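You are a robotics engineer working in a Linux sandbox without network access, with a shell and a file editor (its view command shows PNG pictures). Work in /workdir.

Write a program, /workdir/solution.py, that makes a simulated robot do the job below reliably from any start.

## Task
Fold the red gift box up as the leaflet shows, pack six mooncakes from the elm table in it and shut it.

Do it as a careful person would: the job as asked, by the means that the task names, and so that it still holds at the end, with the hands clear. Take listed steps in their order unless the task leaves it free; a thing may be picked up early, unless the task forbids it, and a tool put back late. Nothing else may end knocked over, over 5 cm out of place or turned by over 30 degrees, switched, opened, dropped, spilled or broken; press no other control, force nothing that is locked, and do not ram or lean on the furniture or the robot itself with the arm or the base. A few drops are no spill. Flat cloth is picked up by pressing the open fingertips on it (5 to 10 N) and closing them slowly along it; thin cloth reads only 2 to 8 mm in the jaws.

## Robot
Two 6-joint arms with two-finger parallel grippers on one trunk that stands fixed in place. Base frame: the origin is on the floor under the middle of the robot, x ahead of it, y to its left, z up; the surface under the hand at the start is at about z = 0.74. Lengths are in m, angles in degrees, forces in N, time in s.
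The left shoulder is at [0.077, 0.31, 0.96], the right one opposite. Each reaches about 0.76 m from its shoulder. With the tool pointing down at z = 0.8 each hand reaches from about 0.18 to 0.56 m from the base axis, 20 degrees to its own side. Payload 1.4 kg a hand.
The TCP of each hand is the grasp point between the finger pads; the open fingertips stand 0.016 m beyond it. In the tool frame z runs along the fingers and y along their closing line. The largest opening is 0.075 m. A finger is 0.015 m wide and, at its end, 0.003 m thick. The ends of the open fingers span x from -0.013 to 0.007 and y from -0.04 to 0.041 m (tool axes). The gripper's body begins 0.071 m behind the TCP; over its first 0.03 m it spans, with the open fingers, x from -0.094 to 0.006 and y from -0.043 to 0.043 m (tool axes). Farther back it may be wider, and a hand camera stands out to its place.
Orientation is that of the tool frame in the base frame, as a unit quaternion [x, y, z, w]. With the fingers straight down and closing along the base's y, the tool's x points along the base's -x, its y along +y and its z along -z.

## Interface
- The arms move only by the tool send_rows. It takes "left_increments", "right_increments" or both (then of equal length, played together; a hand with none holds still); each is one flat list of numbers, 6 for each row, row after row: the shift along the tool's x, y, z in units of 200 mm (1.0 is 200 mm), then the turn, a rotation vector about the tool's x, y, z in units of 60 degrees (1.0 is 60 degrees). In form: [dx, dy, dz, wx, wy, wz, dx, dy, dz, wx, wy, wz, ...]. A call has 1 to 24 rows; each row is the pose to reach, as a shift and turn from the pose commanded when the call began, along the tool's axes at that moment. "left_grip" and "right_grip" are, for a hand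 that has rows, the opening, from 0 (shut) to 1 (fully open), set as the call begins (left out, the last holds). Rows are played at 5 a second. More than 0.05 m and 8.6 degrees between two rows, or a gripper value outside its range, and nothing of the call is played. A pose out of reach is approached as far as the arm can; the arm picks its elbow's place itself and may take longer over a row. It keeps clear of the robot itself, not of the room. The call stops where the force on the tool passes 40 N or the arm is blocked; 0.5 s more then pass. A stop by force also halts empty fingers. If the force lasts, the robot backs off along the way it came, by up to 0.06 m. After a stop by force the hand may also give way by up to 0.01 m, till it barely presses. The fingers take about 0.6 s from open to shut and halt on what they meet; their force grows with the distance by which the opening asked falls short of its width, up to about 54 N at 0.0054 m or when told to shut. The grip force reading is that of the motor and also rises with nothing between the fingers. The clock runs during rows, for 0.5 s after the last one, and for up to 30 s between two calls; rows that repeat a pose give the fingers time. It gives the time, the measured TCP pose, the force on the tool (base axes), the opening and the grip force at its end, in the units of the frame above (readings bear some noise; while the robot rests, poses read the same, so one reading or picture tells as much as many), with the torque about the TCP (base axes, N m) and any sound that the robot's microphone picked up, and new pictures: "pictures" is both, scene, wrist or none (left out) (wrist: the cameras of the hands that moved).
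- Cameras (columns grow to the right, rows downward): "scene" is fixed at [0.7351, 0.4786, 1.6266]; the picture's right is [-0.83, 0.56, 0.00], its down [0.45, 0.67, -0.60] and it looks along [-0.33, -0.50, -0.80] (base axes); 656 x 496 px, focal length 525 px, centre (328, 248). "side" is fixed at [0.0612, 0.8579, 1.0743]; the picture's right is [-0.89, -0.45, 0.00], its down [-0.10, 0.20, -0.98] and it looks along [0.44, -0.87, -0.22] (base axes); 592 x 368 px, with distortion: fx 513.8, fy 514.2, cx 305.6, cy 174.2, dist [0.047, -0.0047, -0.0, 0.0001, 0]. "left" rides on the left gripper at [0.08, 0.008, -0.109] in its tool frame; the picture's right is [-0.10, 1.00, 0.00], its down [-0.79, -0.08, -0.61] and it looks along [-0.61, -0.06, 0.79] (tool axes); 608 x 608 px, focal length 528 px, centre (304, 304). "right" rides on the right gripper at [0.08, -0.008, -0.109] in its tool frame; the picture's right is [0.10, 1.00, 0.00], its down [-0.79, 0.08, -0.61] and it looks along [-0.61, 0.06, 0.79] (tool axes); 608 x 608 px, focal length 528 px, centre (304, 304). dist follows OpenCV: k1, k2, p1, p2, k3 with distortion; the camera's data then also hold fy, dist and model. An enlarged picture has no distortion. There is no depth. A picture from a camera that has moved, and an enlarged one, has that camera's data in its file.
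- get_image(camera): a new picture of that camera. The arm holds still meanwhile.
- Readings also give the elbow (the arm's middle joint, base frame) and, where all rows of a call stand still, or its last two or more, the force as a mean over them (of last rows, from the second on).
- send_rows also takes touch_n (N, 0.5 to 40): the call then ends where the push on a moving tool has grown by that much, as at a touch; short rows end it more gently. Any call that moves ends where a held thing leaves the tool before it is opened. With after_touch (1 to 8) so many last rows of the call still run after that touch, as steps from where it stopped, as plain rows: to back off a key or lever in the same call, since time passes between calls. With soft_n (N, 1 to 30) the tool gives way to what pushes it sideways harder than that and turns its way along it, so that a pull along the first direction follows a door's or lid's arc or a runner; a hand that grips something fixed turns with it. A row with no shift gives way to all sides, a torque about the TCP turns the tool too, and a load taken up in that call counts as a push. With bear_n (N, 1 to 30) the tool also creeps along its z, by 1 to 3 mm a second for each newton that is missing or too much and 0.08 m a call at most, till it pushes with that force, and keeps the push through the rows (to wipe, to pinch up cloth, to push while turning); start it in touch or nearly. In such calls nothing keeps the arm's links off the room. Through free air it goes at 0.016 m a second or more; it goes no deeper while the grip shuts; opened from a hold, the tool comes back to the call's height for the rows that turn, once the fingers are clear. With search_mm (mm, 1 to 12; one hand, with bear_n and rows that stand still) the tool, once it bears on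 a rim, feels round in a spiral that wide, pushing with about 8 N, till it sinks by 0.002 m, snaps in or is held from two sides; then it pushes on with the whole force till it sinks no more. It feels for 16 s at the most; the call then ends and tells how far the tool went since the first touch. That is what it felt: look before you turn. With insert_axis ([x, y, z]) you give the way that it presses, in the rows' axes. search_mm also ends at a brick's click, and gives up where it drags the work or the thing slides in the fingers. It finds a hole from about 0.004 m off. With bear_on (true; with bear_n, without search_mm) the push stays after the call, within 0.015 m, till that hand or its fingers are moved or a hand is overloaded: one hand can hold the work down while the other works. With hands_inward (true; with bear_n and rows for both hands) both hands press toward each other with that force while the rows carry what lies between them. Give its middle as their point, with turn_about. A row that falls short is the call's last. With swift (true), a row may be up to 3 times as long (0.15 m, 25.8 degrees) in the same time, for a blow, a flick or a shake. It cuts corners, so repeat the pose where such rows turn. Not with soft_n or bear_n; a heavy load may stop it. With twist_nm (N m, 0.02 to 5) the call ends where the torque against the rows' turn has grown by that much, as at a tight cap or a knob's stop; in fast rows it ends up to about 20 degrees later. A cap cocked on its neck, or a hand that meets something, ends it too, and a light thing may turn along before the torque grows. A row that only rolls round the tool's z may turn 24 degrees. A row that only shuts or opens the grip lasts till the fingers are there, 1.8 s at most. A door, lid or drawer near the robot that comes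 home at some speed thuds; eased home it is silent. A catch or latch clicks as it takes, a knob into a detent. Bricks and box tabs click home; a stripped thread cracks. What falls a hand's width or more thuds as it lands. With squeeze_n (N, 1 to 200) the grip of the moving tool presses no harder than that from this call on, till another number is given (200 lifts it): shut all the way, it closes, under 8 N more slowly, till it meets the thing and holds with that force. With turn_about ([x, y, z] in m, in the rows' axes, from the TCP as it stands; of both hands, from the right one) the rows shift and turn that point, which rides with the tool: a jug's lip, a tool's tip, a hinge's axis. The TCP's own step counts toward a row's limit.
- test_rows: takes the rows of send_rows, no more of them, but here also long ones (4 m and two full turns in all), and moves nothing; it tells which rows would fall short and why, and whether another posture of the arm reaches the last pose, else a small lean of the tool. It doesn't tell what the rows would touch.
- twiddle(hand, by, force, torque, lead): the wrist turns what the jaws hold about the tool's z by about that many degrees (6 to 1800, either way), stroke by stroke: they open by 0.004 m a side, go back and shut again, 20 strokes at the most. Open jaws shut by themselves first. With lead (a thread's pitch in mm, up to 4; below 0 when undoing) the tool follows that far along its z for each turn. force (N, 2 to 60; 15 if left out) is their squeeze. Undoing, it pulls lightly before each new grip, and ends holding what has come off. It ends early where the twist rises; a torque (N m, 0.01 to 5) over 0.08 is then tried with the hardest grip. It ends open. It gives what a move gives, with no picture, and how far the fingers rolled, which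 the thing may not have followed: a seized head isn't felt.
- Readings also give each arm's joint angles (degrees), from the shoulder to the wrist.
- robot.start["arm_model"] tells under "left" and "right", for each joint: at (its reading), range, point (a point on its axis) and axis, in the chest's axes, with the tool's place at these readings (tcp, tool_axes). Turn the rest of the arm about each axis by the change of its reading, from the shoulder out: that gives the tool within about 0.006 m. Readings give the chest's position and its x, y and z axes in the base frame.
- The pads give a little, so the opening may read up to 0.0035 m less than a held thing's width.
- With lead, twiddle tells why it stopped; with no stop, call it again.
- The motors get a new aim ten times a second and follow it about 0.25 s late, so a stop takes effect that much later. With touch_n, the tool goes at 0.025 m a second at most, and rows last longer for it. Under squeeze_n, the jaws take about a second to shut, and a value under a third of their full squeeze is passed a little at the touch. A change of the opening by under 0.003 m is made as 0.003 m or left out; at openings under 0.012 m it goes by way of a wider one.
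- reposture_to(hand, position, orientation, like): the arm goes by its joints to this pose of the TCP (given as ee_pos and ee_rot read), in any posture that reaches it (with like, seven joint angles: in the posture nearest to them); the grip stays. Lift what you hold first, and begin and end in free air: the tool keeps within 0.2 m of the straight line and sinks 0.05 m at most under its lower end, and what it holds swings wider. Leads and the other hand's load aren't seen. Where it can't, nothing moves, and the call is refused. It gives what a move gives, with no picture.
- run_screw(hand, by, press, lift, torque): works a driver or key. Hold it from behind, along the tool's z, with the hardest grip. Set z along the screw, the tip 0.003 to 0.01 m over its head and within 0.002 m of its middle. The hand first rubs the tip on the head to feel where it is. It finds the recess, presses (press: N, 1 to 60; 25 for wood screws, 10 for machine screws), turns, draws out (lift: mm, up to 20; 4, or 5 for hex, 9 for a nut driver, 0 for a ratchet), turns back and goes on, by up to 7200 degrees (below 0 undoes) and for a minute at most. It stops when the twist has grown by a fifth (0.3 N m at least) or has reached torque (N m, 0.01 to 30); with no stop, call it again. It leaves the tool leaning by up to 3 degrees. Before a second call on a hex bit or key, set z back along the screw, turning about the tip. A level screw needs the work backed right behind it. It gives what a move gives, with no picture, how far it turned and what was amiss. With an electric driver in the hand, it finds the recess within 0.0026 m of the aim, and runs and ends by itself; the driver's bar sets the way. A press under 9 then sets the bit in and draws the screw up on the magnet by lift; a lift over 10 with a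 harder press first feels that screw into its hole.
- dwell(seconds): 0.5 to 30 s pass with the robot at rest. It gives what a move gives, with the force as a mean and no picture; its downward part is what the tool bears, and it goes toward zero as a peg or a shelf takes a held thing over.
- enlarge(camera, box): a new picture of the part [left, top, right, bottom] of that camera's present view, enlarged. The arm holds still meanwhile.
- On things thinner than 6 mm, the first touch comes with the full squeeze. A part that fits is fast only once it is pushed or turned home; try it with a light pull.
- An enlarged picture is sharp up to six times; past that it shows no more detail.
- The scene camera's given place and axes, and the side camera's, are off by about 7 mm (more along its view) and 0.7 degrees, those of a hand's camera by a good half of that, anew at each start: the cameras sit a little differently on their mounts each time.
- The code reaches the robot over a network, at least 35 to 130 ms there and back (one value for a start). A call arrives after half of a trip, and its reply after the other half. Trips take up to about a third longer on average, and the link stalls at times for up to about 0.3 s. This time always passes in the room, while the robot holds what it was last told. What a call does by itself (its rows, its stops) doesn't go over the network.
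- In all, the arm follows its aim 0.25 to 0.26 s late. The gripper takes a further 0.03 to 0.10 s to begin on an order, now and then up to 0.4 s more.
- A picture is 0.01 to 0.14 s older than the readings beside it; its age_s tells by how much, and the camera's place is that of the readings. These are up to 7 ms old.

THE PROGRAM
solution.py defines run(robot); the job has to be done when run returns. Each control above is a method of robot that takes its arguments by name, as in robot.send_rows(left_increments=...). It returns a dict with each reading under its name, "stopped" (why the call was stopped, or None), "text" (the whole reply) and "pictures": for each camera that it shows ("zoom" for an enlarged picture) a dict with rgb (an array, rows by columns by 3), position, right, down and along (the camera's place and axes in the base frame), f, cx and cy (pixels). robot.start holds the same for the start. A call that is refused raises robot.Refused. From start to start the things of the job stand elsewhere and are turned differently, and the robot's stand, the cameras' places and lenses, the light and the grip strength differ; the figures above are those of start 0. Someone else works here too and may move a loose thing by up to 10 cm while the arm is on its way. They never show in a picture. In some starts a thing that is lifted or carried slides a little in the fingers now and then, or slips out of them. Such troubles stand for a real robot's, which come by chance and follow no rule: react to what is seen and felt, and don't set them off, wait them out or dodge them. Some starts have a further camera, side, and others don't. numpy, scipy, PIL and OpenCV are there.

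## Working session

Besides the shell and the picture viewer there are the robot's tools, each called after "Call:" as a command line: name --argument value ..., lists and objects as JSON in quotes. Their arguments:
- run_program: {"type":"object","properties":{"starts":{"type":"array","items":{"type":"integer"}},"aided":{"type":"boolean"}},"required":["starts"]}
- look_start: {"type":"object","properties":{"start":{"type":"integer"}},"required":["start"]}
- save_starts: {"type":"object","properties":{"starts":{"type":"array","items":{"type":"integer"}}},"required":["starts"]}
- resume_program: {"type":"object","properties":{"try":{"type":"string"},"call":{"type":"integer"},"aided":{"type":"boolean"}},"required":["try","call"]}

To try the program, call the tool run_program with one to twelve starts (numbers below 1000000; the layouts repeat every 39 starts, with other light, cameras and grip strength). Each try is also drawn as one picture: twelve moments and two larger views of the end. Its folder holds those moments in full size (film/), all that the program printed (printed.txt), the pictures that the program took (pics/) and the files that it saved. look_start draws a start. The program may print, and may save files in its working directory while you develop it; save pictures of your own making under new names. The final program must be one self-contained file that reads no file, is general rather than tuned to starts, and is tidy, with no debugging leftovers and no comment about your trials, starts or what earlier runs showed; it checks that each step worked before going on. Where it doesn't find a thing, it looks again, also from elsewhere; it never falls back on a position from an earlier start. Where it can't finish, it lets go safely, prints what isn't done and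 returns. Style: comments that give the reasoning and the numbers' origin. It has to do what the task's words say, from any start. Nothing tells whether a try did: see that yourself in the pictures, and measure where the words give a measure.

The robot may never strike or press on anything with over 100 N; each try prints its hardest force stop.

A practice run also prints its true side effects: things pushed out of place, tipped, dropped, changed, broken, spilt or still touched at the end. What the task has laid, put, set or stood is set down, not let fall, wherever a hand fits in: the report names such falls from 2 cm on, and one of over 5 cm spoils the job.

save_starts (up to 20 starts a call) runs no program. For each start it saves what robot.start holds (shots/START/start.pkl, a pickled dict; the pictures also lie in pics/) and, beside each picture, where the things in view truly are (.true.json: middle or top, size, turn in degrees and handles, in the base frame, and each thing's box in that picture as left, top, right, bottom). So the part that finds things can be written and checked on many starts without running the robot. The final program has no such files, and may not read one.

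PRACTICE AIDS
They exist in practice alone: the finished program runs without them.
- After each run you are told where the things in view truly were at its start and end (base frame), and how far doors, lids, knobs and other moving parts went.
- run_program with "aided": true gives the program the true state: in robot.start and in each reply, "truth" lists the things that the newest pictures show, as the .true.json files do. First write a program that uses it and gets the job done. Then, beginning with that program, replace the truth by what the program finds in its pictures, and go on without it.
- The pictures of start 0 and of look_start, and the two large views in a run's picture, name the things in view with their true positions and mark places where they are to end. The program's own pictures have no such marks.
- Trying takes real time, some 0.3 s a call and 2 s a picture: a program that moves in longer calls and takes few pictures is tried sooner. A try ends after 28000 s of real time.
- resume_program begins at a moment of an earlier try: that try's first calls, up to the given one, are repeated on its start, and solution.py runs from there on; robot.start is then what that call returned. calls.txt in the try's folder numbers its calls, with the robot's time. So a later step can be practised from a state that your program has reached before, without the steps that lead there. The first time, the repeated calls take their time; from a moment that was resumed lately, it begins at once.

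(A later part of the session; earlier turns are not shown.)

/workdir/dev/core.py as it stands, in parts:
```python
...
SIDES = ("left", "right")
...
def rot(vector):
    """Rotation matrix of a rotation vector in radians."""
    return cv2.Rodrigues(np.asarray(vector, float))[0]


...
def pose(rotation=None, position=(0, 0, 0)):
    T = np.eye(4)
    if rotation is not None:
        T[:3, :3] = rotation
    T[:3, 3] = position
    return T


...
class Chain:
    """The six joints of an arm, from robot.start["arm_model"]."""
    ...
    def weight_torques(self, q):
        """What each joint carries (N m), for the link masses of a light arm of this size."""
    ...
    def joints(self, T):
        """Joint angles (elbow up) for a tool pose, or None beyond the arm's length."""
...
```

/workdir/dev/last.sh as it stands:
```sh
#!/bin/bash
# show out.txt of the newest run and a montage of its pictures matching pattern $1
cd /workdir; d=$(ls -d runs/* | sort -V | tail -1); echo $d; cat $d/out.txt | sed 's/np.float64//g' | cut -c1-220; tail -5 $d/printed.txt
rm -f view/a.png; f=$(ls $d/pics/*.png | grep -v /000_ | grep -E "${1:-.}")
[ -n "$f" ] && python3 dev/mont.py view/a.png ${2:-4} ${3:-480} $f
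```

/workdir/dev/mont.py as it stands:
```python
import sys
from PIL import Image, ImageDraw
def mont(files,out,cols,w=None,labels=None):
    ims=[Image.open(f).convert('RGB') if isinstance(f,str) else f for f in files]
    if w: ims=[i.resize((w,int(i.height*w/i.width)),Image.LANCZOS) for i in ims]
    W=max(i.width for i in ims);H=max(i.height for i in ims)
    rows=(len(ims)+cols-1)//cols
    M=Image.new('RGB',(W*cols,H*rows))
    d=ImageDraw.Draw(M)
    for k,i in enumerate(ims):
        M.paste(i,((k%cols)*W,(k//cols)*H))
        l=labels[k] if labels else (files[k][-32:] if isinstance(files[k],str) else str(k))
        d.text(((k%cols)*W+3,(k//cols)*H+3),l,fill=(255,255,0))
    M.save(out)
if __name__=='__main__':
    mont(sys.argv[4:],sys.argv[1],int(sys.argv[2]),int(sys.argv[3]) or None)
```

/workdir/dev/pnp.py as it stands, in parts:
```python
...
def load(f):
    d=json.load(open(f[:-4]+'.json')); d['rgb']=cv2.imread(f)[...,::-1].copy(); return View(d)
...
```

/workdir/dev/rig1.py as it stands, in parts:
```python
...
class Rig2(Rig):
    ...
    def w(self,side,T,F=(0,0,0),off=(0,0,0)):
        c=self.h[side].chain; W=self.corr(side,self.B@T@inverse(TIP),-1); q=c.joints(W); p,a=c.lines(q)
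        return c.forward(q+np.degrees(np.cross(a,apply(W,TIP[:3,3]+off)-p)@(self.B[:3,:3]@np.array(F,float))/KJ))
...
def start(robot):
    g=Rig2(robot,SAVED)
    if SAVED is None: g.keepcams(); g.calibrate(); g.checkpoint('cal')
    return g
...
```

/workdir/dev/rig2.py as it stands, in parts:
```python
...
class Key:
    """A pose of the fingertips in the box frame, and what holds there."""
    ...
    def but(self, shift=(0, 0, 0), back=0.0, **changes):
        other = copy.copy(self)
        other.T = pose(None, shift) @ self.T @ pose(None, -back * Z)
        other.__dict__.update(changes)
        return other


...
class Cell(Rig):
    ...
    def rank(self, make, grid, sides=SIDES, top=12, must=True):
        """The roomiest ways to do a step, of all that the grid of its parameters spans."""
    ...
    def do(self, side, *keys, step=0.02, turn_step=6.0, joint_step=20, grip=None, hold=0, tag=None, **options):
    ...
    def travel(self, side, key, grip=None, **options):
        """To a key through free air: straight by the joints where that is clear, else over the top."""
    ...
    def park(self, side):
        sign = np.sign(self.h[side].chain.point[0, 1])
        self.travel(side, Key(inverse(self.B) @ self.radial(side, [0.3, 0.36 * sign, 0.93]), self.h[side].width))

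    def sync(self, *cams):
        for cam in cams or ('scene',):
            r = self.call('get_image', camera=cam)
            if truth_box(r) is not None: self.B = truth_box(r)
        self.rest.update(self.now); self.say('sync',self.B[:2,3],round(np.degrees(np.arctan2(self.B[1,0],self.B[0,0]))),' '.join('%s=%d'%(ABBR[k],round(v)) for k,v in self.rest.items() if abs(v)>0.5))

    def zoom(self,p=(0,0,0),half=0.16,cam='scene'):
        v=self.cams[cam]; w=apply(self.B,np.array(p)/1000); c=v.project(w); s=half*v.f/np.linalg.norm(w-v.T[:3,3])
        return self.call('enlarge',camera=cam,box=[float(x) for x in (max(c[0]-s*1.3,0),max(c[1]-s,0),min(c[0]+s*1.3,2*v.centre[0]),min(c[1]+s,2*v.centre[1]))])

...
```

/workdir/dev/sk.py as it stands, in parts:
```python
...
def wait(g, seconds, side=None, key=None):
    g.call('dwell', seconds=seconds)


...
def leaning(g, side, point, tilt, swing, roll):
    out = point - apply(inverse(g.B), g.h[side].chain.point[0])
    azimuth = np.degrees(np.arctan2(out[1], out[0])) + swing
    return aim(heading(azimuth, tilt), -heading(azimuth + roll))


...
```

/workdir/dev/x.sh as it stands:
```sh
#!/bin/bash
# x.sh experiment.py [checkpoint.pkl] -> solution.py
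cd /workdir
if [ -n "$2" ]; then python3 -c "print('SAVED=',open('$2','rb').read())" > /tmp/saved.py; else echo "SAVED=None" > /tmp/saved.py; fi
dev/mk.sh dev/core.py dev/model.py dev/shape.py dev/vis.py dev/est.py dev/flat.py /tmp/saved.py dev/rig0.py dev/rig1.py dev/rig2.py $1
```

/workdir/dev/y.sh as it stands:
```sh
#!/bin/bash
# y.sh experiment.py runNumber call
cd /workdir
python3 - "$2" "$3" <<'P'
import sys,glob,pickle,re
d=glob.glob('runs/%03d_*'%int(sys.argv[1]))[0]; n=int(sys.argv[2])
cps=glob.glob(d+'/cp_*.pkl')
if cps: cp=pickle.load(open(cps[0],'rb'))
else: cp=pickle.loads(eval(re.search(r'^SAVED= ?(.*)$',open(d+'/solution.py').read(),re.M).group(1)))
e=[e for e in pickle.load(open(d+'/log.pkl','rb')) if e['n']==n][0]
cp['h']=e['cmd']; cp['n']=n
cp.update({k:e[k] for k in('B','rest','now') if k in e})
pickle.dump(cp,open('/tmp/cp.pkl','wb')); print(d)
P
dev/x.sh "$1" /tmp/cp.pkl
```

```bash
cd /workdir; dev/last.sh 'left|zoom' 4 400
```

```text
runs/085_start32
354 sync [0.434, 0.079] 160 rlw=86 rbe=88 lid=58 bw=91 rs=88 lf=73 rfe=90 fw=89 wt=80 iw=99 lfe=90 ls=90 llw=88 lbe=90
355 STOPPED stopped in row 6 (left hand): the held thing left the tool; the commanded pose is now the measured one
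355 out l err [-2, 15, -2] F [0, 0, 0] w 19 0 box [-1, -6] 0 (0, 0) bw=91 fw=89 iw=99 llw=88 lid=55 lf=73 rlw=86 wt=80
356 out l err [1, -2, -2] F [0, 0, 1] w 19 0 box [-1, -6] 0 (0, 0) bw=91 iw=99 lbe=90 llw=88 lid=55 lf=73 rlw=86 wt=80
357 ready l err [1, 1, 0] F [0, 0, 0] w 69 0 box [-1, -6] 0 (0, 0) bw=91 fw=89 lbe=90 llw=88 ls=90 lid=55 lf=73 rlw=86 wt=80
358 down l err [2, 2, -1] F [0, 0, -3] w 69 0 box [-1, -6] 0 (0, 0) bw=91 fw=89 lbe=90 llw=88 ls=90 lid=71 lf=73 rlw=86 wt=80
359 brace r err [-4, -12, 10] F [0, 2, 0] w 0 46 box [0, -8] 1 (0, 0) bw=91 fw=89 lbe=90 llw=88 lid=71 lf=73 rlw=86 rs=88 wt=80
360 tuck r err [-4, -12, 10] F [0, 1, 0] w 0 46 box [0, -8] 1 (0, 0) bw=90 fw=89 lbe=90 llw=88 lid=72 lf=76 rlw=86 rs=88 wt=80
360 tuck l err [4, -1, -2] F [0, 2, -3] w 70 1 box [0, -8] 1 (0, 0) bw=90 fw=89 lbe=90 llw=88 lid=72 lf=76 rlw=86 rs=88 wt=80
362 tuck r err [-4, -10, 9] F [0, -6, 0] w 0 46 box [0, -8] 1 (0, 0) bw=84 fw=89 lbe=89 llw=88 lid=76 lf=99 rlw=86 rs=88 wt=80
362 tuck l err [3, -1, 1] F [-1, 8, -6] w 70 5 box [0, -8] 1 (0, 0) bw=84 fw=89 lbe=89 llw=88 lid=76 lf=99 rlw=86 rs=88 wt=80
364 tuck r err [-4, -11, 9] F [0, -5, 0] w 0 46 box [0, -8] 1 (0, 0) bw=85 fw=89 lbe=89 llw=88 lid=80 lf=99 rlw=86 rs=88 wt=80
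364 tuck l err [4, -1, 1] F [-1, 9, -7] w 70 5 box [0, -8] 1 (0, 0) bw=85 fw=89 lbe=89 llw=88 lid=80 lf=99 rlw=86 rs=88 wt=80
366 tuck r err [-4, -11, 10] F [0, -5, 0] w 0 46 box [-1, -7] 1 (0, 0) bw=86 fw=89 lbe=89 llw=88 lid=88 lf=99 rlw=87 rs=88 wt=80
366 tuck l err [4, -2, -1] F [-1, 9, -7] w 70 5 box [-1, -7] 1 (0, 0) bw=86 fw=89 lbe=89 llw=88 lid=88 lf=99 rlw=87 rs=88 wt=80
368 tuck r err [-4, -9, 8] F [0, 3, 0] w 0 46 box [-1, -7] 1 (0, 0) bw=86 fw=89 iw=99 lbe=89 lid=88 lf=98 rlw=87 rs=88 wt=80
368 tuck l err [5, 0, -2] F [-1, 0, -4] w 71 6 box [-1, -7] 1 (0, 0) bw=86 fw=89 iw=99 lbe=89 lid=88 lf=98 rlw=87 rs=88 wt=80
370 off r err [-2, -9, 4] F [0, 6, 2] w 0 46 box [-1, -7] 1 (0, 0) bw=86 fw=89 iw=99 llw=88 lid=88 lf=98 rlw=87 rs=88 wt=80
371 over l err [5, 5, -3] F [0, 0, -3] w 70 2 box [-1, -7] 1 (0, 0) bw=86 fw=89 iw=99 llw=88 lid=88 lf=90 rlw=87 rs=88 wt=80
372 over l err [5, 10, -6] F [0, -1, -2] w 70 0 box [0, -8] 1 (0, 0) bw=87 fw=89 iw=99 llw=88 lid=88 lf=90 rlw=87 rs=88 wt=80
373 home l err [6, 9, 16] F [-4, 2, -21] w 69 0 box [0, -8] 1 (0, 0) bw=86 fw=89 iw=99 llw=88 lid=88 lf=89 rlw=87 rs=88 wt=80
376 off l err [0, 1, -4] F [1, -1, 2] w 69 0 box [0, -8] 1 (0, 0) fw=89 iw=99 llw=88 ls=90 lid=88 lf=89 rlw=87 rs=88 wt=80
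378 sync [0.437, 0.086] 161 rlw=87 rbe=88 lid=88 bw=86 rs=88 lf=89 rfe=90 fw=89 wt=80 iw=99 lfe=90 ls=90 llw=88 lbe=89
380 sync [0.437, 0.086] 161 rlw=87 rbe=88 lid=88 bw=86 rs=88 lf=89 rfe=90 fw=89 wt=80 iw=99 lfe=90 ls=90 llw=88 lbe=89
381 real 162 cpu 4
381 checkpoint end call 381
```

View /workdir/view/a.png

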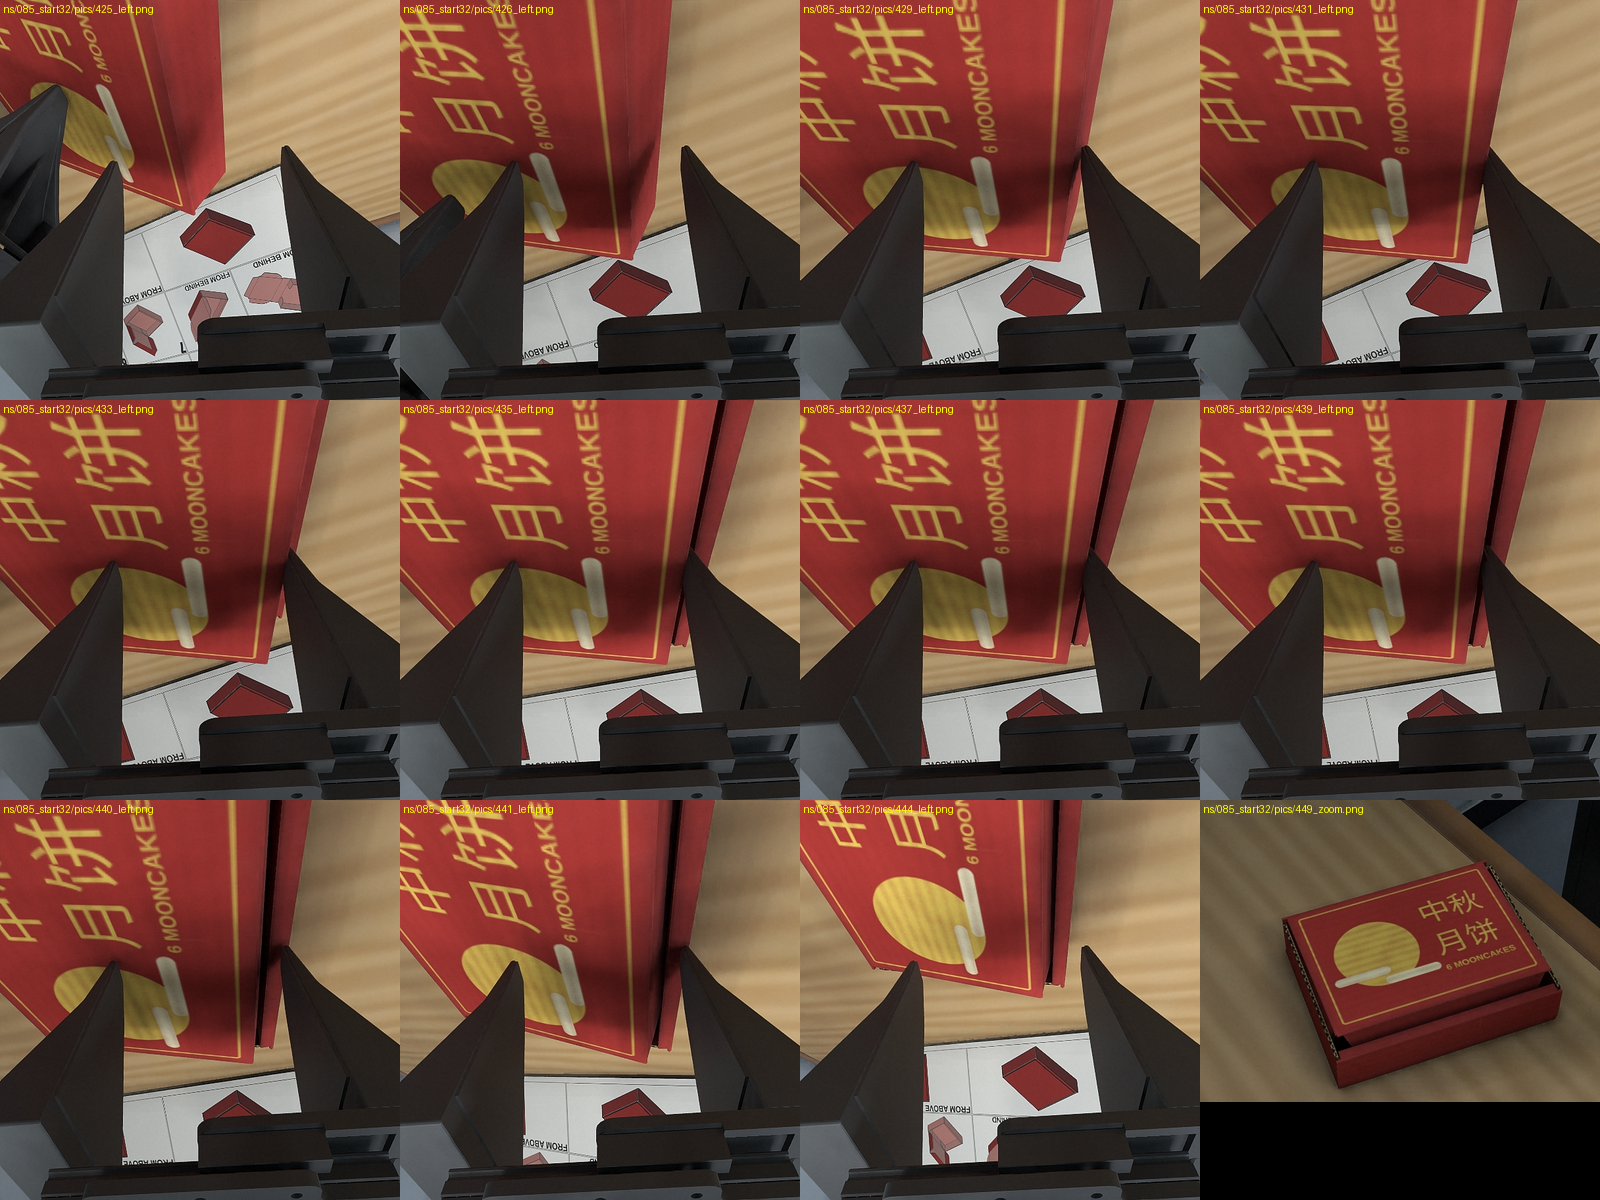

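```bash
cd /workdir
cat > dev/e54.py <<'E'
def work(g):
    g.sync()
    def make(*v):
        R=leaning(g,'left',np.array([0,-.045,0]),*v)
        k=Key(pose(R,[0,-.042,.046]),0,-10*Z,touch=('lid','flap'))
        return [k,k.but(.05*Z,force=0*Z)]
    k=g.rank(make,[[0,15,30],[0,-30,30],[0]],['left'])[0][3]
    g.travel('left',k[1]); g.do('left',k[0].but(force=0*Z),step=.008,tag='near'); g.do('left',k[0],step=.008,hold=2,tag='home',pictures='both')
    wait(g,5)
    g.do('left',k[1],tag='off'); g.park('left')
    g.sync(); wait(g,30); g.sync(); g.zoom((0,0,30),.13)
E
dev/y.sh "dev/sk.py dev/sk2.py dev/e54.py" 85 377
```

```text
runs/085_start32
```

Call:
resume_program --try "085_start32" --call 377 --aided true

```text
start 32: the program ran to its end; ended at 935 s after 11 calls; force stops 0; side effects: mooncake was let fall 2 cm into its place; picture: runs/086_start32/film.png
truly, at the start (base frame, m): red gift box middle [0.422, 0.037, 0.741], turned -179.0 degrees; mooncake middle [0.487, -0.297, 0.753], turned -10.0 degrees; red gift box inside top [0.422, 0.035, 0.743], turned -179.0 degrees; mooncake middle [0.638, -0.2, 0.753], turned 44.0 degrees; mooncake middle [0.501, 0.286, 0.753], turned -73.0 degrees; mooncake middle [0.642, 0.145, 0.753], turned 20.0 degrees; mooncake middle [0.407, -0.313, 0.753], turned -39.0 degrees; mooncake middle [0.353, 0.274, 0.753], turned -104.0 degrees; red gift box right lid wing middle [0.317, -0.152, 0.741], turned to 0.0 degrees (shut 90.0, open 0.0); red gift box right back ear middle [0.306, -0.059, 0.741], turned to 0.0 degrees (shut 90.0, open 0.0); red gift box lid middle [0.425, -0.147, 0.741], turned to 0.0 degrees (shut 90.0, open 0.0); red gift box back wall middle [0.423, -0.058, 0.741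], turned to -0.0 degrees (shut 90.0, open 0.0); red gift box right side middle [0.305, 0.035, 0.741], turned to 0.0 degrees (shut 90.0, open 0.0); red gift box lid flap middle [0.426, -0.233, 0.741], turned to 0.0 degrees (shut 90.0, open 0.0); green lead middle [0.393, 0.445, 0.742]; wide green plug middle [0.372, 0.559, 0.744], turned -107.0 degrees
truly, at the end (base frame, m): red gift box middle [0.437, 0.086, 0.741], turned 161.0 degrees; mooncake middle [0.475, 0.044, 0.756], turned -110.0 degrees; red gift box inside top [0.436, 0.084, 0.743], turned 161.0 degrees; mooncake middle [0.496, 0.088, 0.756], turned -8.0 degrees; mooncake middle [0.432, 0.063, 0.756], turned -105.0 degrees; mooncake middle [0.445, 0.11, 0.756], turned -163.0 degrees; mooncake middle [0.38, 0.071, 0.756], turned 147.0 degrees; mooncake middle [0.391, 0.124, 0.756], turned 60.0 degrees; green lead middle [0.393, 0.445, 0.742]; yellow lead middle [0.473, 0.445, 0.742]; red gift box wall top middle [0.46, 0.153, 0.783], turned to 80.1 degrees (shut 90.0, open 0.0); red gift box right side middle [0.345, 0.118, 0.762], turned to 89.6 degrees (shut 90.0, open 0.0); red gift box right lid wing middle [0.347, 0.112, 0.765], turned to 87.3 degrees (shut 90.0, open 0.0); red gift box front wall middle [0.461, 0.156, 0.762], turned to 89.4 degrees (shut 90.0, open 0.0); red gift box inner wall middle [0.459, 0.149, 0.764], turned to 98.7 degrees (shut 90.0, open 0.0); red gift box lid flap middle [0.457, 0.145, 0.762], turned to 84.8 degrees (shut 90.0, open 0.0)
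truly, parts that move: red gift box right lid wing turns from 90 (shut) to 0 (open) degrees: 0 at the start, 0 to 87.3 on the way, 87.3 at the end; red gift box right back ear turns from 90 (shut) to 0 (open) degrees: 0 at the start, 0 to 0 on the way, 0 at the end; red gift box lid turns from 90 (shut) to 0 (open) degrees: 0 at the start, 0 to 94.7 on the way, 94.7 at the end; red gift box back wall turns from 90 (shut) to 0 (open) degrees: -0 at the start, -0 to 90.6 on the way, 86.4 at the end; red gift box right side turns from 90 (shut) to 0 (open) degrees: 0 at the start, 0 to 89.6 on the way, 89.6 at the end; red gift box lid flap turns from 90 (shut) to 0 (open) degrees: 0 at the start, 0 to 98.7 on the way, 84.8 at the end; red gift box wall top turns from 90 (shut) to 0 (open) degrees: 80.1 at the start, 80.1 to 80.1 on the way, 80.1 at the end; red gift box front wall turns from 90 (shut) to 0 (open) degrees: 89.4 at the start, 89.3 to 89.4 on the way, 89.4 at the end
```

```bash
cd /workdir; dev/last.sh 'left|zoom' 2 600
```

```text
runs/086_start32
378 sync [0.437, 0.086] 161 rlw=87 rbe=88 lid=88 bw=86 rs=88 lf=89 rfe=90 fw=89 wt=80 iw=99 lfe=90 ls=90 llw=88 lbe=89
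380 near l err [-3, 0, 6] F [0, 0, -2] w 0 42 box [0, 0] 0 (0, 0) fw=89 iw=99 llw=88 ls=90 lid=90 lf=88 rlw=87 wt=80
381 home l err [3, -1, -7] F [1, 0, -7] w 0 42 box [0, 0] 0 (0, 0) fw=89 iw=99 llw=88 lid=94 lf=85 rlw=87 rs=90 wt=80
383 off l err [2, -1, -5] F [0, 0, 2] w 0 42 box [0, 0] 0 (0, 0) fw=89 iw=99 llw=88 lid=95 lf=85 rlw=87 rs=90 wt=80
385 sync [0.437, 0.086] 161 rlw=87 rbe=88 lid=95 bw=86 rs=90 lf=85 rfe=90 fw=89 wt=80 iw=99 lfe=90 ls=90 llw=88 lbe=89
387 sync [0.437, 0.086] 161 rlw=87 rbe=88 lid=95 bw=86 rs=90 lf=85 rfe=90 fw=89 wt=80 iw=99 lfe=90 ls=90 llw=88 lbe=89
388 real 67 cpu 2
388 checkpoint end call 388
```

View /workdir/view/a.png

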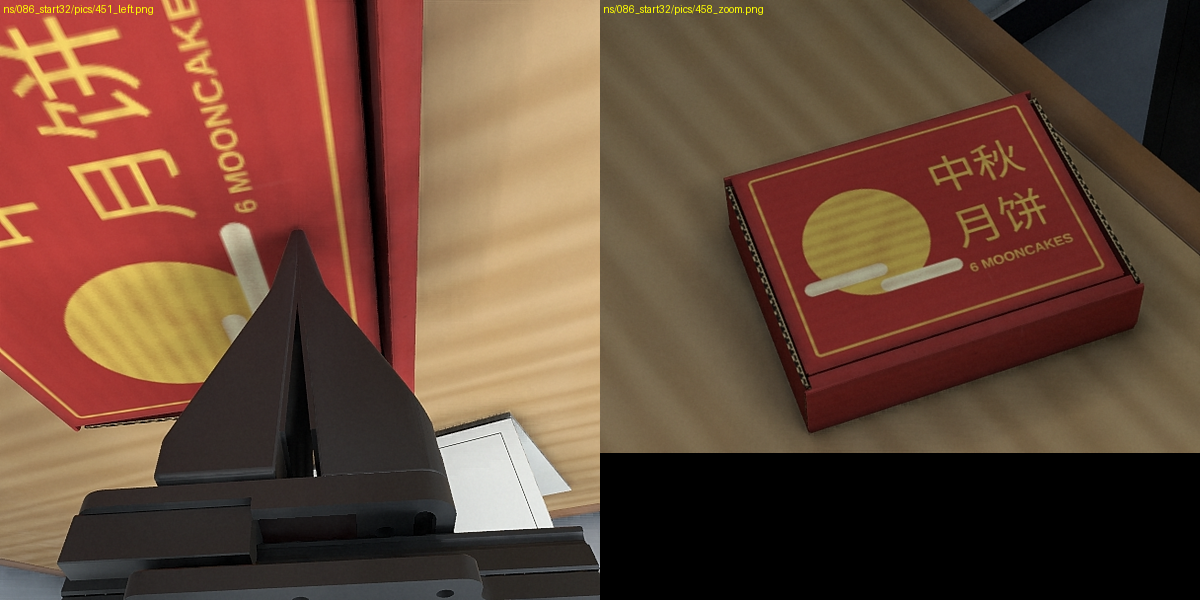

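```bash
cd /workdir
cat > dev/lag.py <<'E'
import glob,pickle,sys
exec(open('/workdir/dev/core.py').read())
s=pickle.load(open('/workdir/shots/32/start.pkl','rb'))
chest=pose(np.array(s['chest axes']).T,s['chest position'])
ch={k:Chain(s['arm_model'][k],chest) for k in SIDES}
np.set_printoptions(precision=2,suppress=True,linewidth=200)
rows={}
for d in sorted(glob.glob('/workdir/runs/0[4-8]*')):
    try: log=pickle.load(open(d+'/log.pkl','rb'))
    except: continue
    st=d.split('start')[1]
    for p,e in zip(log,log[1:]):
        if e['name']!='send_rows' or e['r']['stopped']: continue
        for side in SIDES:
            inc=e['kw'].get(side+'_increments')
            if inc is None or len(inc)<30: continue
            if e['cmd'][side][2,3]<0.83: continue
            c=ch[side]; qc=c.joints(e['cmd'][side]); qr=c.joints(e['read'][side])
            if qc is None or qr is None: continue
            inc=np.array(inc).reshape(-1,6)
            qs=[c.joints(p['cmd'][side]@pose(rot(r[3:]*np.radians(60)),r[:3]*.2)) for r in inc]
            if any(q is None for q in qs): continue
            qs=np.array([c.joints(p['cmd'][side])]+qs)
            # play operator for direction
            sg=np.zeros(6)
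            for dq in np.diff(qs,axis=0): sg=np.clip(sg+dq/0.8,-1,1)
            if abs(qr-qc).max()>4 or e['r'].get(side+'_width',1)<0.012 and e['r'].get(side+'_width',1)>.001: continue
            rows.setdefault((st,side),[]).append((qr-qc,sg,c.weight_torques(qc),qs[-1]-qs[-2],qc))
for k,v in sorted(rows.items()):
    if len(v)<8: continue
    E,S,W,V,Q=map(np.array,zip(*v)); print(k,len(v),'raw sd',E.std(0),'mean',E.mean(0))
    if len(v)<25: continue
    for j in range(6):
        A=np.column_stack([S[:,j],W[:,j],np.ones(len(v)),S[:,j]*abs(W[:,j]),V[:,j]]); w=np.ones(len(v))
        for _ in range(10):
            x=np.linalg.lstsq(A*w[:,None],E[:,j]*w,rcond=None)[0]; r=E[:,j]-A@x; w=1/np.sqrt(1+(r/.2)**2)
        print('  j',j+1,x,'res mad',round(1.48*np.median(abs(r)),2),'sd',round(r.std(),2))
E
python3 dev/lag.py; python3 - <<'E'
import json,glob,numpy as np,pickle
for n in range(39):
    t=json.load(open(glob.glob('/workdir/shots/%d/pics/000_scene.true.json'%n)[0])) if glob.glob('/workdir/shots/%d/pics/000_scene.true.json'%n) else None
    if t is None: print(glob.glob('/workdir/shots/%d/*/*'%n)); break
    if n==0: print(type(t), str(t)[:600])
    break
E
```

```text
('13', 'right') 8 raw sd [0.54 0.31 0.37 0.48 0.65 0.14] mean [ 0.21 -0.2   0.28  0.08 -0.52 -0.16]
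('23', 'right') 8 raw sd [0.31 0.19 0.43 1.17 0.62 0.52] mean [ 0.29 -0.07  0.24  0.7  -0.46  0.03]
('29', 'right') 8 raw sd [0.18 0.15 0.25 0.3  0.22 0.22] mean [-0.01  0.05  0.14 -0.08 -0.07  0.04]
('32', 'left') 76 raw sd [0.34 0.47 0.57 0.68 0.58 0.33] mean [ 0.04  0.2   0.03 -0.02  0.1   0.04]
  j 1 [-0.12  0.   -0.03  0.   -0.03] res mad 0.23 sd 0.31
  j 2 [-0.11  0.01 -0.09 -0.03  0.12] res mad 0.29 sd 0.41
  j 3 [-0.3  -0.14  0.75  0.03 -0.06] res mad 0.51 sd 0.54
  j 4 [-0.57 -0.54  0.51  0.73 -0.13] res mad 0.45 sd 0.66
  j 5 [-0.24 -0.18  0.09  0.02  0.01] res mad 0.27 sd 0.55
  j 6 [  -0.18 -605.83   -0.    399.91    0.  ] res mad 0.28 sd 0.3
('32', 'right') 70 raw sd [0.34 0.77 0.74 1.52 1.15 0.51] mean [ 0.2   0.57  0.61 -0.84 -0.12  0.19]
  j 1 [-0.11 -0.    0.19  0.   -0.08] res mad 0.26 sd 0.31
  j 2 [ 0.8  -0.19  2.19 -0.06 -0.15] res mad 0.73 sd 0.77
  j 3 [ 0.04  0.41 -1.49 -0.09  0.12] res mad 0.5 sd 0.67
  j 4 [-0.27  0.44 -1.22  0.93 -0.01] res mad 1.4 sd 1.39
  j 5 [-0.13  0.24 -0.01  0.29 -0.06] res mad 0.31 sd 1.11
  j 6 [   -0.06   850.29     0.17 -1053.75     0.  ] res mad 0.27 sd 0.54
('35', 'right') 9 raw sd [0.16 0.27 0.2  0.35 0.13 0.16] mean [-0.02 -0.19  0.19 -0.13 -0.04  0.05]
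<class 'dict'> {'time_s': 0.0, 'things': [{'name': 'red gift box', 'centre': [0.502, 0.014, 0.741], 'size': [0.193, 0.148, 0.003], 'yaw': 146.0, 'tilt': 0, 'foot_top_z': [0.74, 0.743], 'box': [240, 274, 345, 342]}, {'name': 'mooncake', 'centre': [0.606, -0.395, 0.753], 'size': [0.048, 0.048, 0.026], 'yaw': 0.0, 'tilt': 0, 'foot_top_z': [0.74, 0.766], 'box': [145, 185, 168, 206]}, {'name': 'red gift box inside', 'top': [0.501, 0.012, 0.743], 'size': [0.166, 0.111], 'yaw': 146.0}, {'name': 'mooncake', 'centre': [0.502, 0.252, 0.753], 'size': [0.048, 0.048, 0.026], 'yaw': -53.0, 'tilt': 0, 'foot_top_z': [0.74, 
```

```bash
cd /workdir; cat dev/tab.py; cat dev/leaf.py | head -30; python3 - <<'E'
import json,glob,numpy as np,pickle
for n in range(39):
    s=pickle.load(open('/workdir/shots/%d/start.pkl'%n,'rb'))
    t=json.load(open('/workdir/shots/%d/pics/000_scene.true.json'%n))['things']
    b=[x for x in t if x['name']=='red gift box'][0]
    c=[x['centre'] for x in t if x['name']=='mooncake']
    p=s['pictures']['scene']
    print(n,b['centre'],b['yaw']%360,len(c),np.round(p['position'],2),round(p['f']),np.round(s['chest position'],3),np.round(s['left_ee_pos'],2),np.round(s['right_ee_pos'],2),set(x['name'] for x in t if 'gift' not in x['name'] and x['name']!='mooncake' and 'lead' not in x['name'] and 'plug' not in x['name']))
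E
```

```text
import json,glob,pickle
import numpy as np
for s in range(40):
    th={}
    cakes=set()
    for f in glob.glob(f'shots/{s}/pics/*.true.json'):
        for t in json.load(open(f))['things']:
            if t['name']=='mooncake': cakes.add(tuple(t['centre'][:2])); cs=t['size']
            else: th[t['name']]=t
    st=pickle.load(open(f'shots/{s}/start.pkl','rb'))
    b=th['red gift box']
    print(s,b['centre'],b['size'],b['yaw'],th['red gift box inside']['size'],len(cakes),cs,list(st['pictures'].keys())[3:],np.round(st['pictures']['scene']['position'],2),st['pictures']['scene']['f'],st['pictures']['scene']['rgb'].shape[:2],st['pictures']['left']['f'],st['pictures']['left']['rgb'].shape[:2])
    print('     ',sorted(cakes), [k for k in th if 'gift' not in k])
import json,glob,cv2,numpy as np
base=json.load(open('runs/004_start1/pics/000_scene.json'))
# leaflet corners in zoom 001 of run 003 (box 20,60,300,350)
z=json.load(open('runs/003_start1/pics/001_zoom.json'))
print(z)
def K(c): return np.array([[c['f'],0,c['cx']],[0,c['f'],c['cy']],[0,0,1]])
src=np.array([[62,190],[342,26],[469,252],[261,473]],np.float32)
W,H=2000,1500
Hm=cv2.getPerspectiveTransform(src,np.array([[0,0],[W,0],[W,H],[0,H]],np.float32))
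out=cv2.warpPerspective(cv2.imread('runs/003_start1/pics/001_zoom.png'),Hm,(W,H))
def R(c): return np.array([c['right'],c['down'],c['along']])
for f in sorted(glob.glob('runs/004_start1/pics/*zoom.png')):
    c=json.load(open(f[:-4]+'.json'))
    im=cv2.imread(f)
    M=Hm@K(z)@R(z)@R(c).T@np.linalg.inv(K(c))
    w=cv2.warpPerspective(im,M,(W,H),flags=cv2.INTER_CUBIC); m=cv2.warpPerspective(np.ones(im.shape[:2],np.uint8),M,(W,H))
    m=cv2.erode(m,np.ones((9,9)))
    out[m>0]=w[m>0]
cv2.imwrite('view/a.png',np.clip(out[150:1150]*1.6,0,255).astype(np.uint8))
0 [0.502, 0.014, 0.741] 146.0 6 [0.74 0.48 1.63] 525 [-0.   -0.    0.96] [0.28 0.45 1.  ] [ 0.34 -0.2   0.95] set()
1 [0.494, 0.066, 0.741] 203.0 6 [0.39 0.84 1.44] 618 [ 0.   -0.    0.96] [0.25 0.48 1.  ] [ 0.32 -0.1   0.95] set()
2 [0.461, -0.022, 0.741] 195.0 6 [0.46 0.63 1.54] 558 [-0.    0.    0.96] [0.28 0.44 0.95] [ 0.3  -0.14  1.  ] set()
3 [0.36, -0.035, 0.741] 192.0 6 [0.55 0.5  1.49] 488 [-0.   -0.    0.96] [0.27 0.03 0.99] [ 0.31 -0.25  0.95] set()
4 [0.331, -0.004, 0.741] 210.0 6 [ 0.73 -0.42  1.55] 550 [0.   0.   0.96] [0.31 0.12 1.  ] [ 0.31 -0.13  1.01] set()
5 [0.489, 0.034, 0.741] 177.0 6 [0.8  1.33 1.93] 681 [ 0.   -0.    0.96] [0.26 0.47 1.  ] [ 0.31 -0.13  0.98] set()
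6 [0.43, 0.036, 0.741] 190.0 6 [0.79 0.76 1.36] 554 [-0.   -0.    0.96] [0.26 0.46 1.02] [ 0.31 -0.12  0.95] set()
7 [0.37, -0.085, 0.741] 154.0 6 [0.32 0.53 1.61] 530 [-0.    0.    0.96] [0.3  0.4  0.95] [ 0.28 -0.18  1.02] {'pocket torch'}
8 [0.482, 0.062, 0.741] 169.0 6 [0.69 0.75 1.48] 522 [0.   0.   0.96] [0.25 0.48 0.98] [ 0.32 -0.1   0.95] set()
9 [0.477, 0.024, 0.741] 179.0 6 [0.86 0.38 1.53] 496 [0.   0.   0.96] [0.32 0.11 0.95] [ 0.3  -0.14  1.01] set()
10 [0.489, 0.051, 0.741] 187.0 6 [0.8  0.78 1.35] 618 [0.   0.   0.96] [0.33 0.53 0.95] [ 0.32 -0.1   0.95] set()
11 [0.477, 0.005, 0.741] 157.0 6 [0.12 0.5  1.64] 461 [-0.   -0.    0.96] [0.27 0.45 0.97] [ 0.31 -0.13  1.  ] set()
12 [0.515, 0.106, 0.741] 152.0 6 [0.45 0.8  1.51] 614 [ 0.   -0.    0.96] [0.24 0.49 1.02] [ 0.27 -0.05  0.95] set()
13 [0.387, 0.036, 0.741] 153.0 6 [0.65 0.61 1.41] 502 [0.   0.   0.96] [0.31 0.11 0.95] [ 0.26 -0.09  1.01] set()
14 [0.503, 0.068, 0.742] 170.0 6 [0.7  1.12 1.52] 681 [0.   0.   0.96] [0.26 0.47 0.99] [ 0.32 -0.09  0.95] set()
15 [0.428, -0.104, 0.741] 146.0 6 [0.31 0.53 1.63] 603 [0.   0.   0.96] [0.29 0.41 0.98] [ 0.29 -0.26  1.03] set()
16 [0.449, 0.01, 0.741] 182.0 6 [0.12 1.43 1.7 ] 681 [0.   0.   0.96] [0.31 0.13 0.95] [ 0.31 -0.12  0.95] set()
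17 [0.432, 0.096, 0.741] 183.0 6 [0.73 0.99 1.73] 681 [-0.   -0.    0.96] [0.24 0.49 1.  ] [ 0.26 -0.06  0.99] set()
18 [0.445, 0.029, 0.741] 150.0 6 [0.28 0.64 1.64] 617 [-0.    0.    0.96] [0.34 0.51 0.95] [ 0.31 -0.13  0.95] set()
19 [0.465, 0.111, 0.741] 160.0 6 [0.14 1.07 1.58] 681 [ 0.   -0.    0.96] [0.32 0.23 1.01] [ 0.26 -0.08  1.  ] set()
20 [0.531, 0.03, 0.741] 147.0 6 [0.84 0.6  1.5 ] 516 [-0.   -0.    0.96] [0.26 0.46 0.97] [ 0.3  -0.15  1.02] set()
21 [0.465, 0.026, 0.741] 207.0 6 [ 0.77 -0.36  1.66] 440 [0.   0.   0.96] [0.33 0.52 0.95] [ 0.36 -0.17  0.95] set()
22 [0.468, 0.003, 0.741] 204.0 6 [0.25 0.6  1.44] 681 [-0.   -0.    0.96] [0.32 0.1  0.95] [ 0.31 -0.13  0.95] set()
23 [0.395, 0.015, 0.741] 182.0 6 [0.25 0.71 1.33] 650 [0.   0.   0.96] [0.26 0.09 1.  ] [ 0.3  -0.14  0.98] set()
24 [0.481, -0.014, 0.741] 181.0 6 [0.11 0.51 1.65] 681 [ 0.   -0.    0.96] [0.35 0.49 0.95] [ 0.35 -0.18  0.95] set()
25 [0.469, 0.035, 0.741] 146.0 6 [0.42 0.57 1.64] 524 [ 0.   -0.    0.96] [0.26 0.46 0.99] [ 0.32 -0.1   0.95] set()
26 [0.404, -0.036, 0.741] 175.0 6 [0.85 0.78 1.7 ] 681 [0.   0.   0.96] [0.27 0.06 0.98] [ 0.37 -0.23  0.95] set()
27 [0.49, 0.047, 0.741] 194.0 6 [0.   0.64 1.37] 597 [0.   0.   0.96] [0.31 0.13 0.95] [ 0.38 -0.19  0.95] set()
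28 [0.421, -0.016, 0.741] 186.0 6 [0.74 0.86 1.64] 681 [-0.   -0.    0.96] [0.32 0.08 0.95] [ 0.35 -0.19  0.95] set()
29 [0.413, -0.005, 0.741] 156.0 6 [0.74 0.59 1.58] 522 [0.   0.   0.96] [0.28 0.44 1.  ] [ 0.3  -0.14  1.01] set()
30 [0.402, -0.026, 0.741] 150.0 6 [0.24 1.17 2.17] 681 [0.   0.   0.96] [0.35 0.5  0.95] [ 0.32 -0.23  0.95] {'pocket torch'}
31 [0.428, 0.052, 0.741] 197.0 6 [0.62 0.78 1.37] 575 [-0.    0.    0.96] [0.26 0.47 0.98] [ 0.36 -0.16  0.95] set()
32 [0.422, 0.037, 0.741] 181.0 6 [0.81 0.51 1.55] 579 [ 0.   -0.    0.96] [0.26 0.46 1.01] [ 0.31 -0.11  0.99] set()
33 [0.413, -0.03, 0.741] 152.0 6 [0.64 0.73 1.38] 607 [0.   0.   0.96] [0.28 0.43 0.99] [ 0.32 -0.23  1.  ] set()
34 [0.401, 0.068, 0.741] 192.0 6 [0.75 0.42 1.6 ] 561 [ 0.   -0.    0.96] [0.25 0.1  1.01] [ 0.36 -0.16  0.95] set()
35 [0.393, -0.033, 0.741] 178.0 6 [0.78 0.16 1.62] 530 [ 0.   -0.    0.96] [0.26 0.08 1.02] [ 0.29 -0.16  1.01] set()
36 [0.538, 0.086, 0.741] 196.0 6 [-0.11  0.93  1.49] 681 [-0.    0.    0.96] [0.29 0.17 1.02] [ 0.26 -0.09  1.  ] set()
37 [0.417, 0.031, 0.741] 203.0 6 [0.74 0.72 1.51] 550 [-0.    0.    0.96] [0.33 0.53 0.95] [ 0.31 -0.12  0.95] set()
38 [0.367, 0.003, 0.741] 187.0 6 [ 0.02 -0.01  1.48] 337 [-0.    0.    0.96] [0.32 0.1  0.95] [ 0.3  -0.15  1.02] set()
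```

```bash
cd /workdir; python3 dev/mont.py view/a.png 5 400 $(for n in $(seq 0 19); do echo shots/$n/pics/000_scene.png; done); python3 dev/mont.py view/b.png 5 400 $(for n in $(seq 20 39); do echo shots/$n/pics/000_scene.png; done); python3 - <<'E'
import json,glob
names={}
for f in glob.glob('/workdir/shots/*/pics/*.true.json'):
    for t in json.load(open(f))['things']: names.setdefault(t['name'],set()).add(f.split('/')[3])
print({k:len(v) for k,v in names.items()})
E
```

```text
{'red gift box': 40, 'mooncake': 40, 'red gift box inside': 40, 'red gift box right lid wing': 37, 'red gift box lid': 28, 'red gift box right back ear': 31, 'red gift box lid flap': 21, 'red gift box right front ear': 16, 'red gift box back wall': 29, 'red gift box front wall': 13, 'red gift box wall top': 11, 'wide green plug': 22, 'small green plug': 16, 'wide yellow plug': 11, 'green lead': 23, 'small yellow plug': 5, 'pocket torch': 3, 'yellow lead': 6, 'hand warmer': 1, 'red gift box right side': 26, 'red gift box left lid wing': 7, 'red gift box inner wall': 9, 'red gift box left back ear': 2, 'red gift box left front ear': 2, 'red gift box left side': 1}
```

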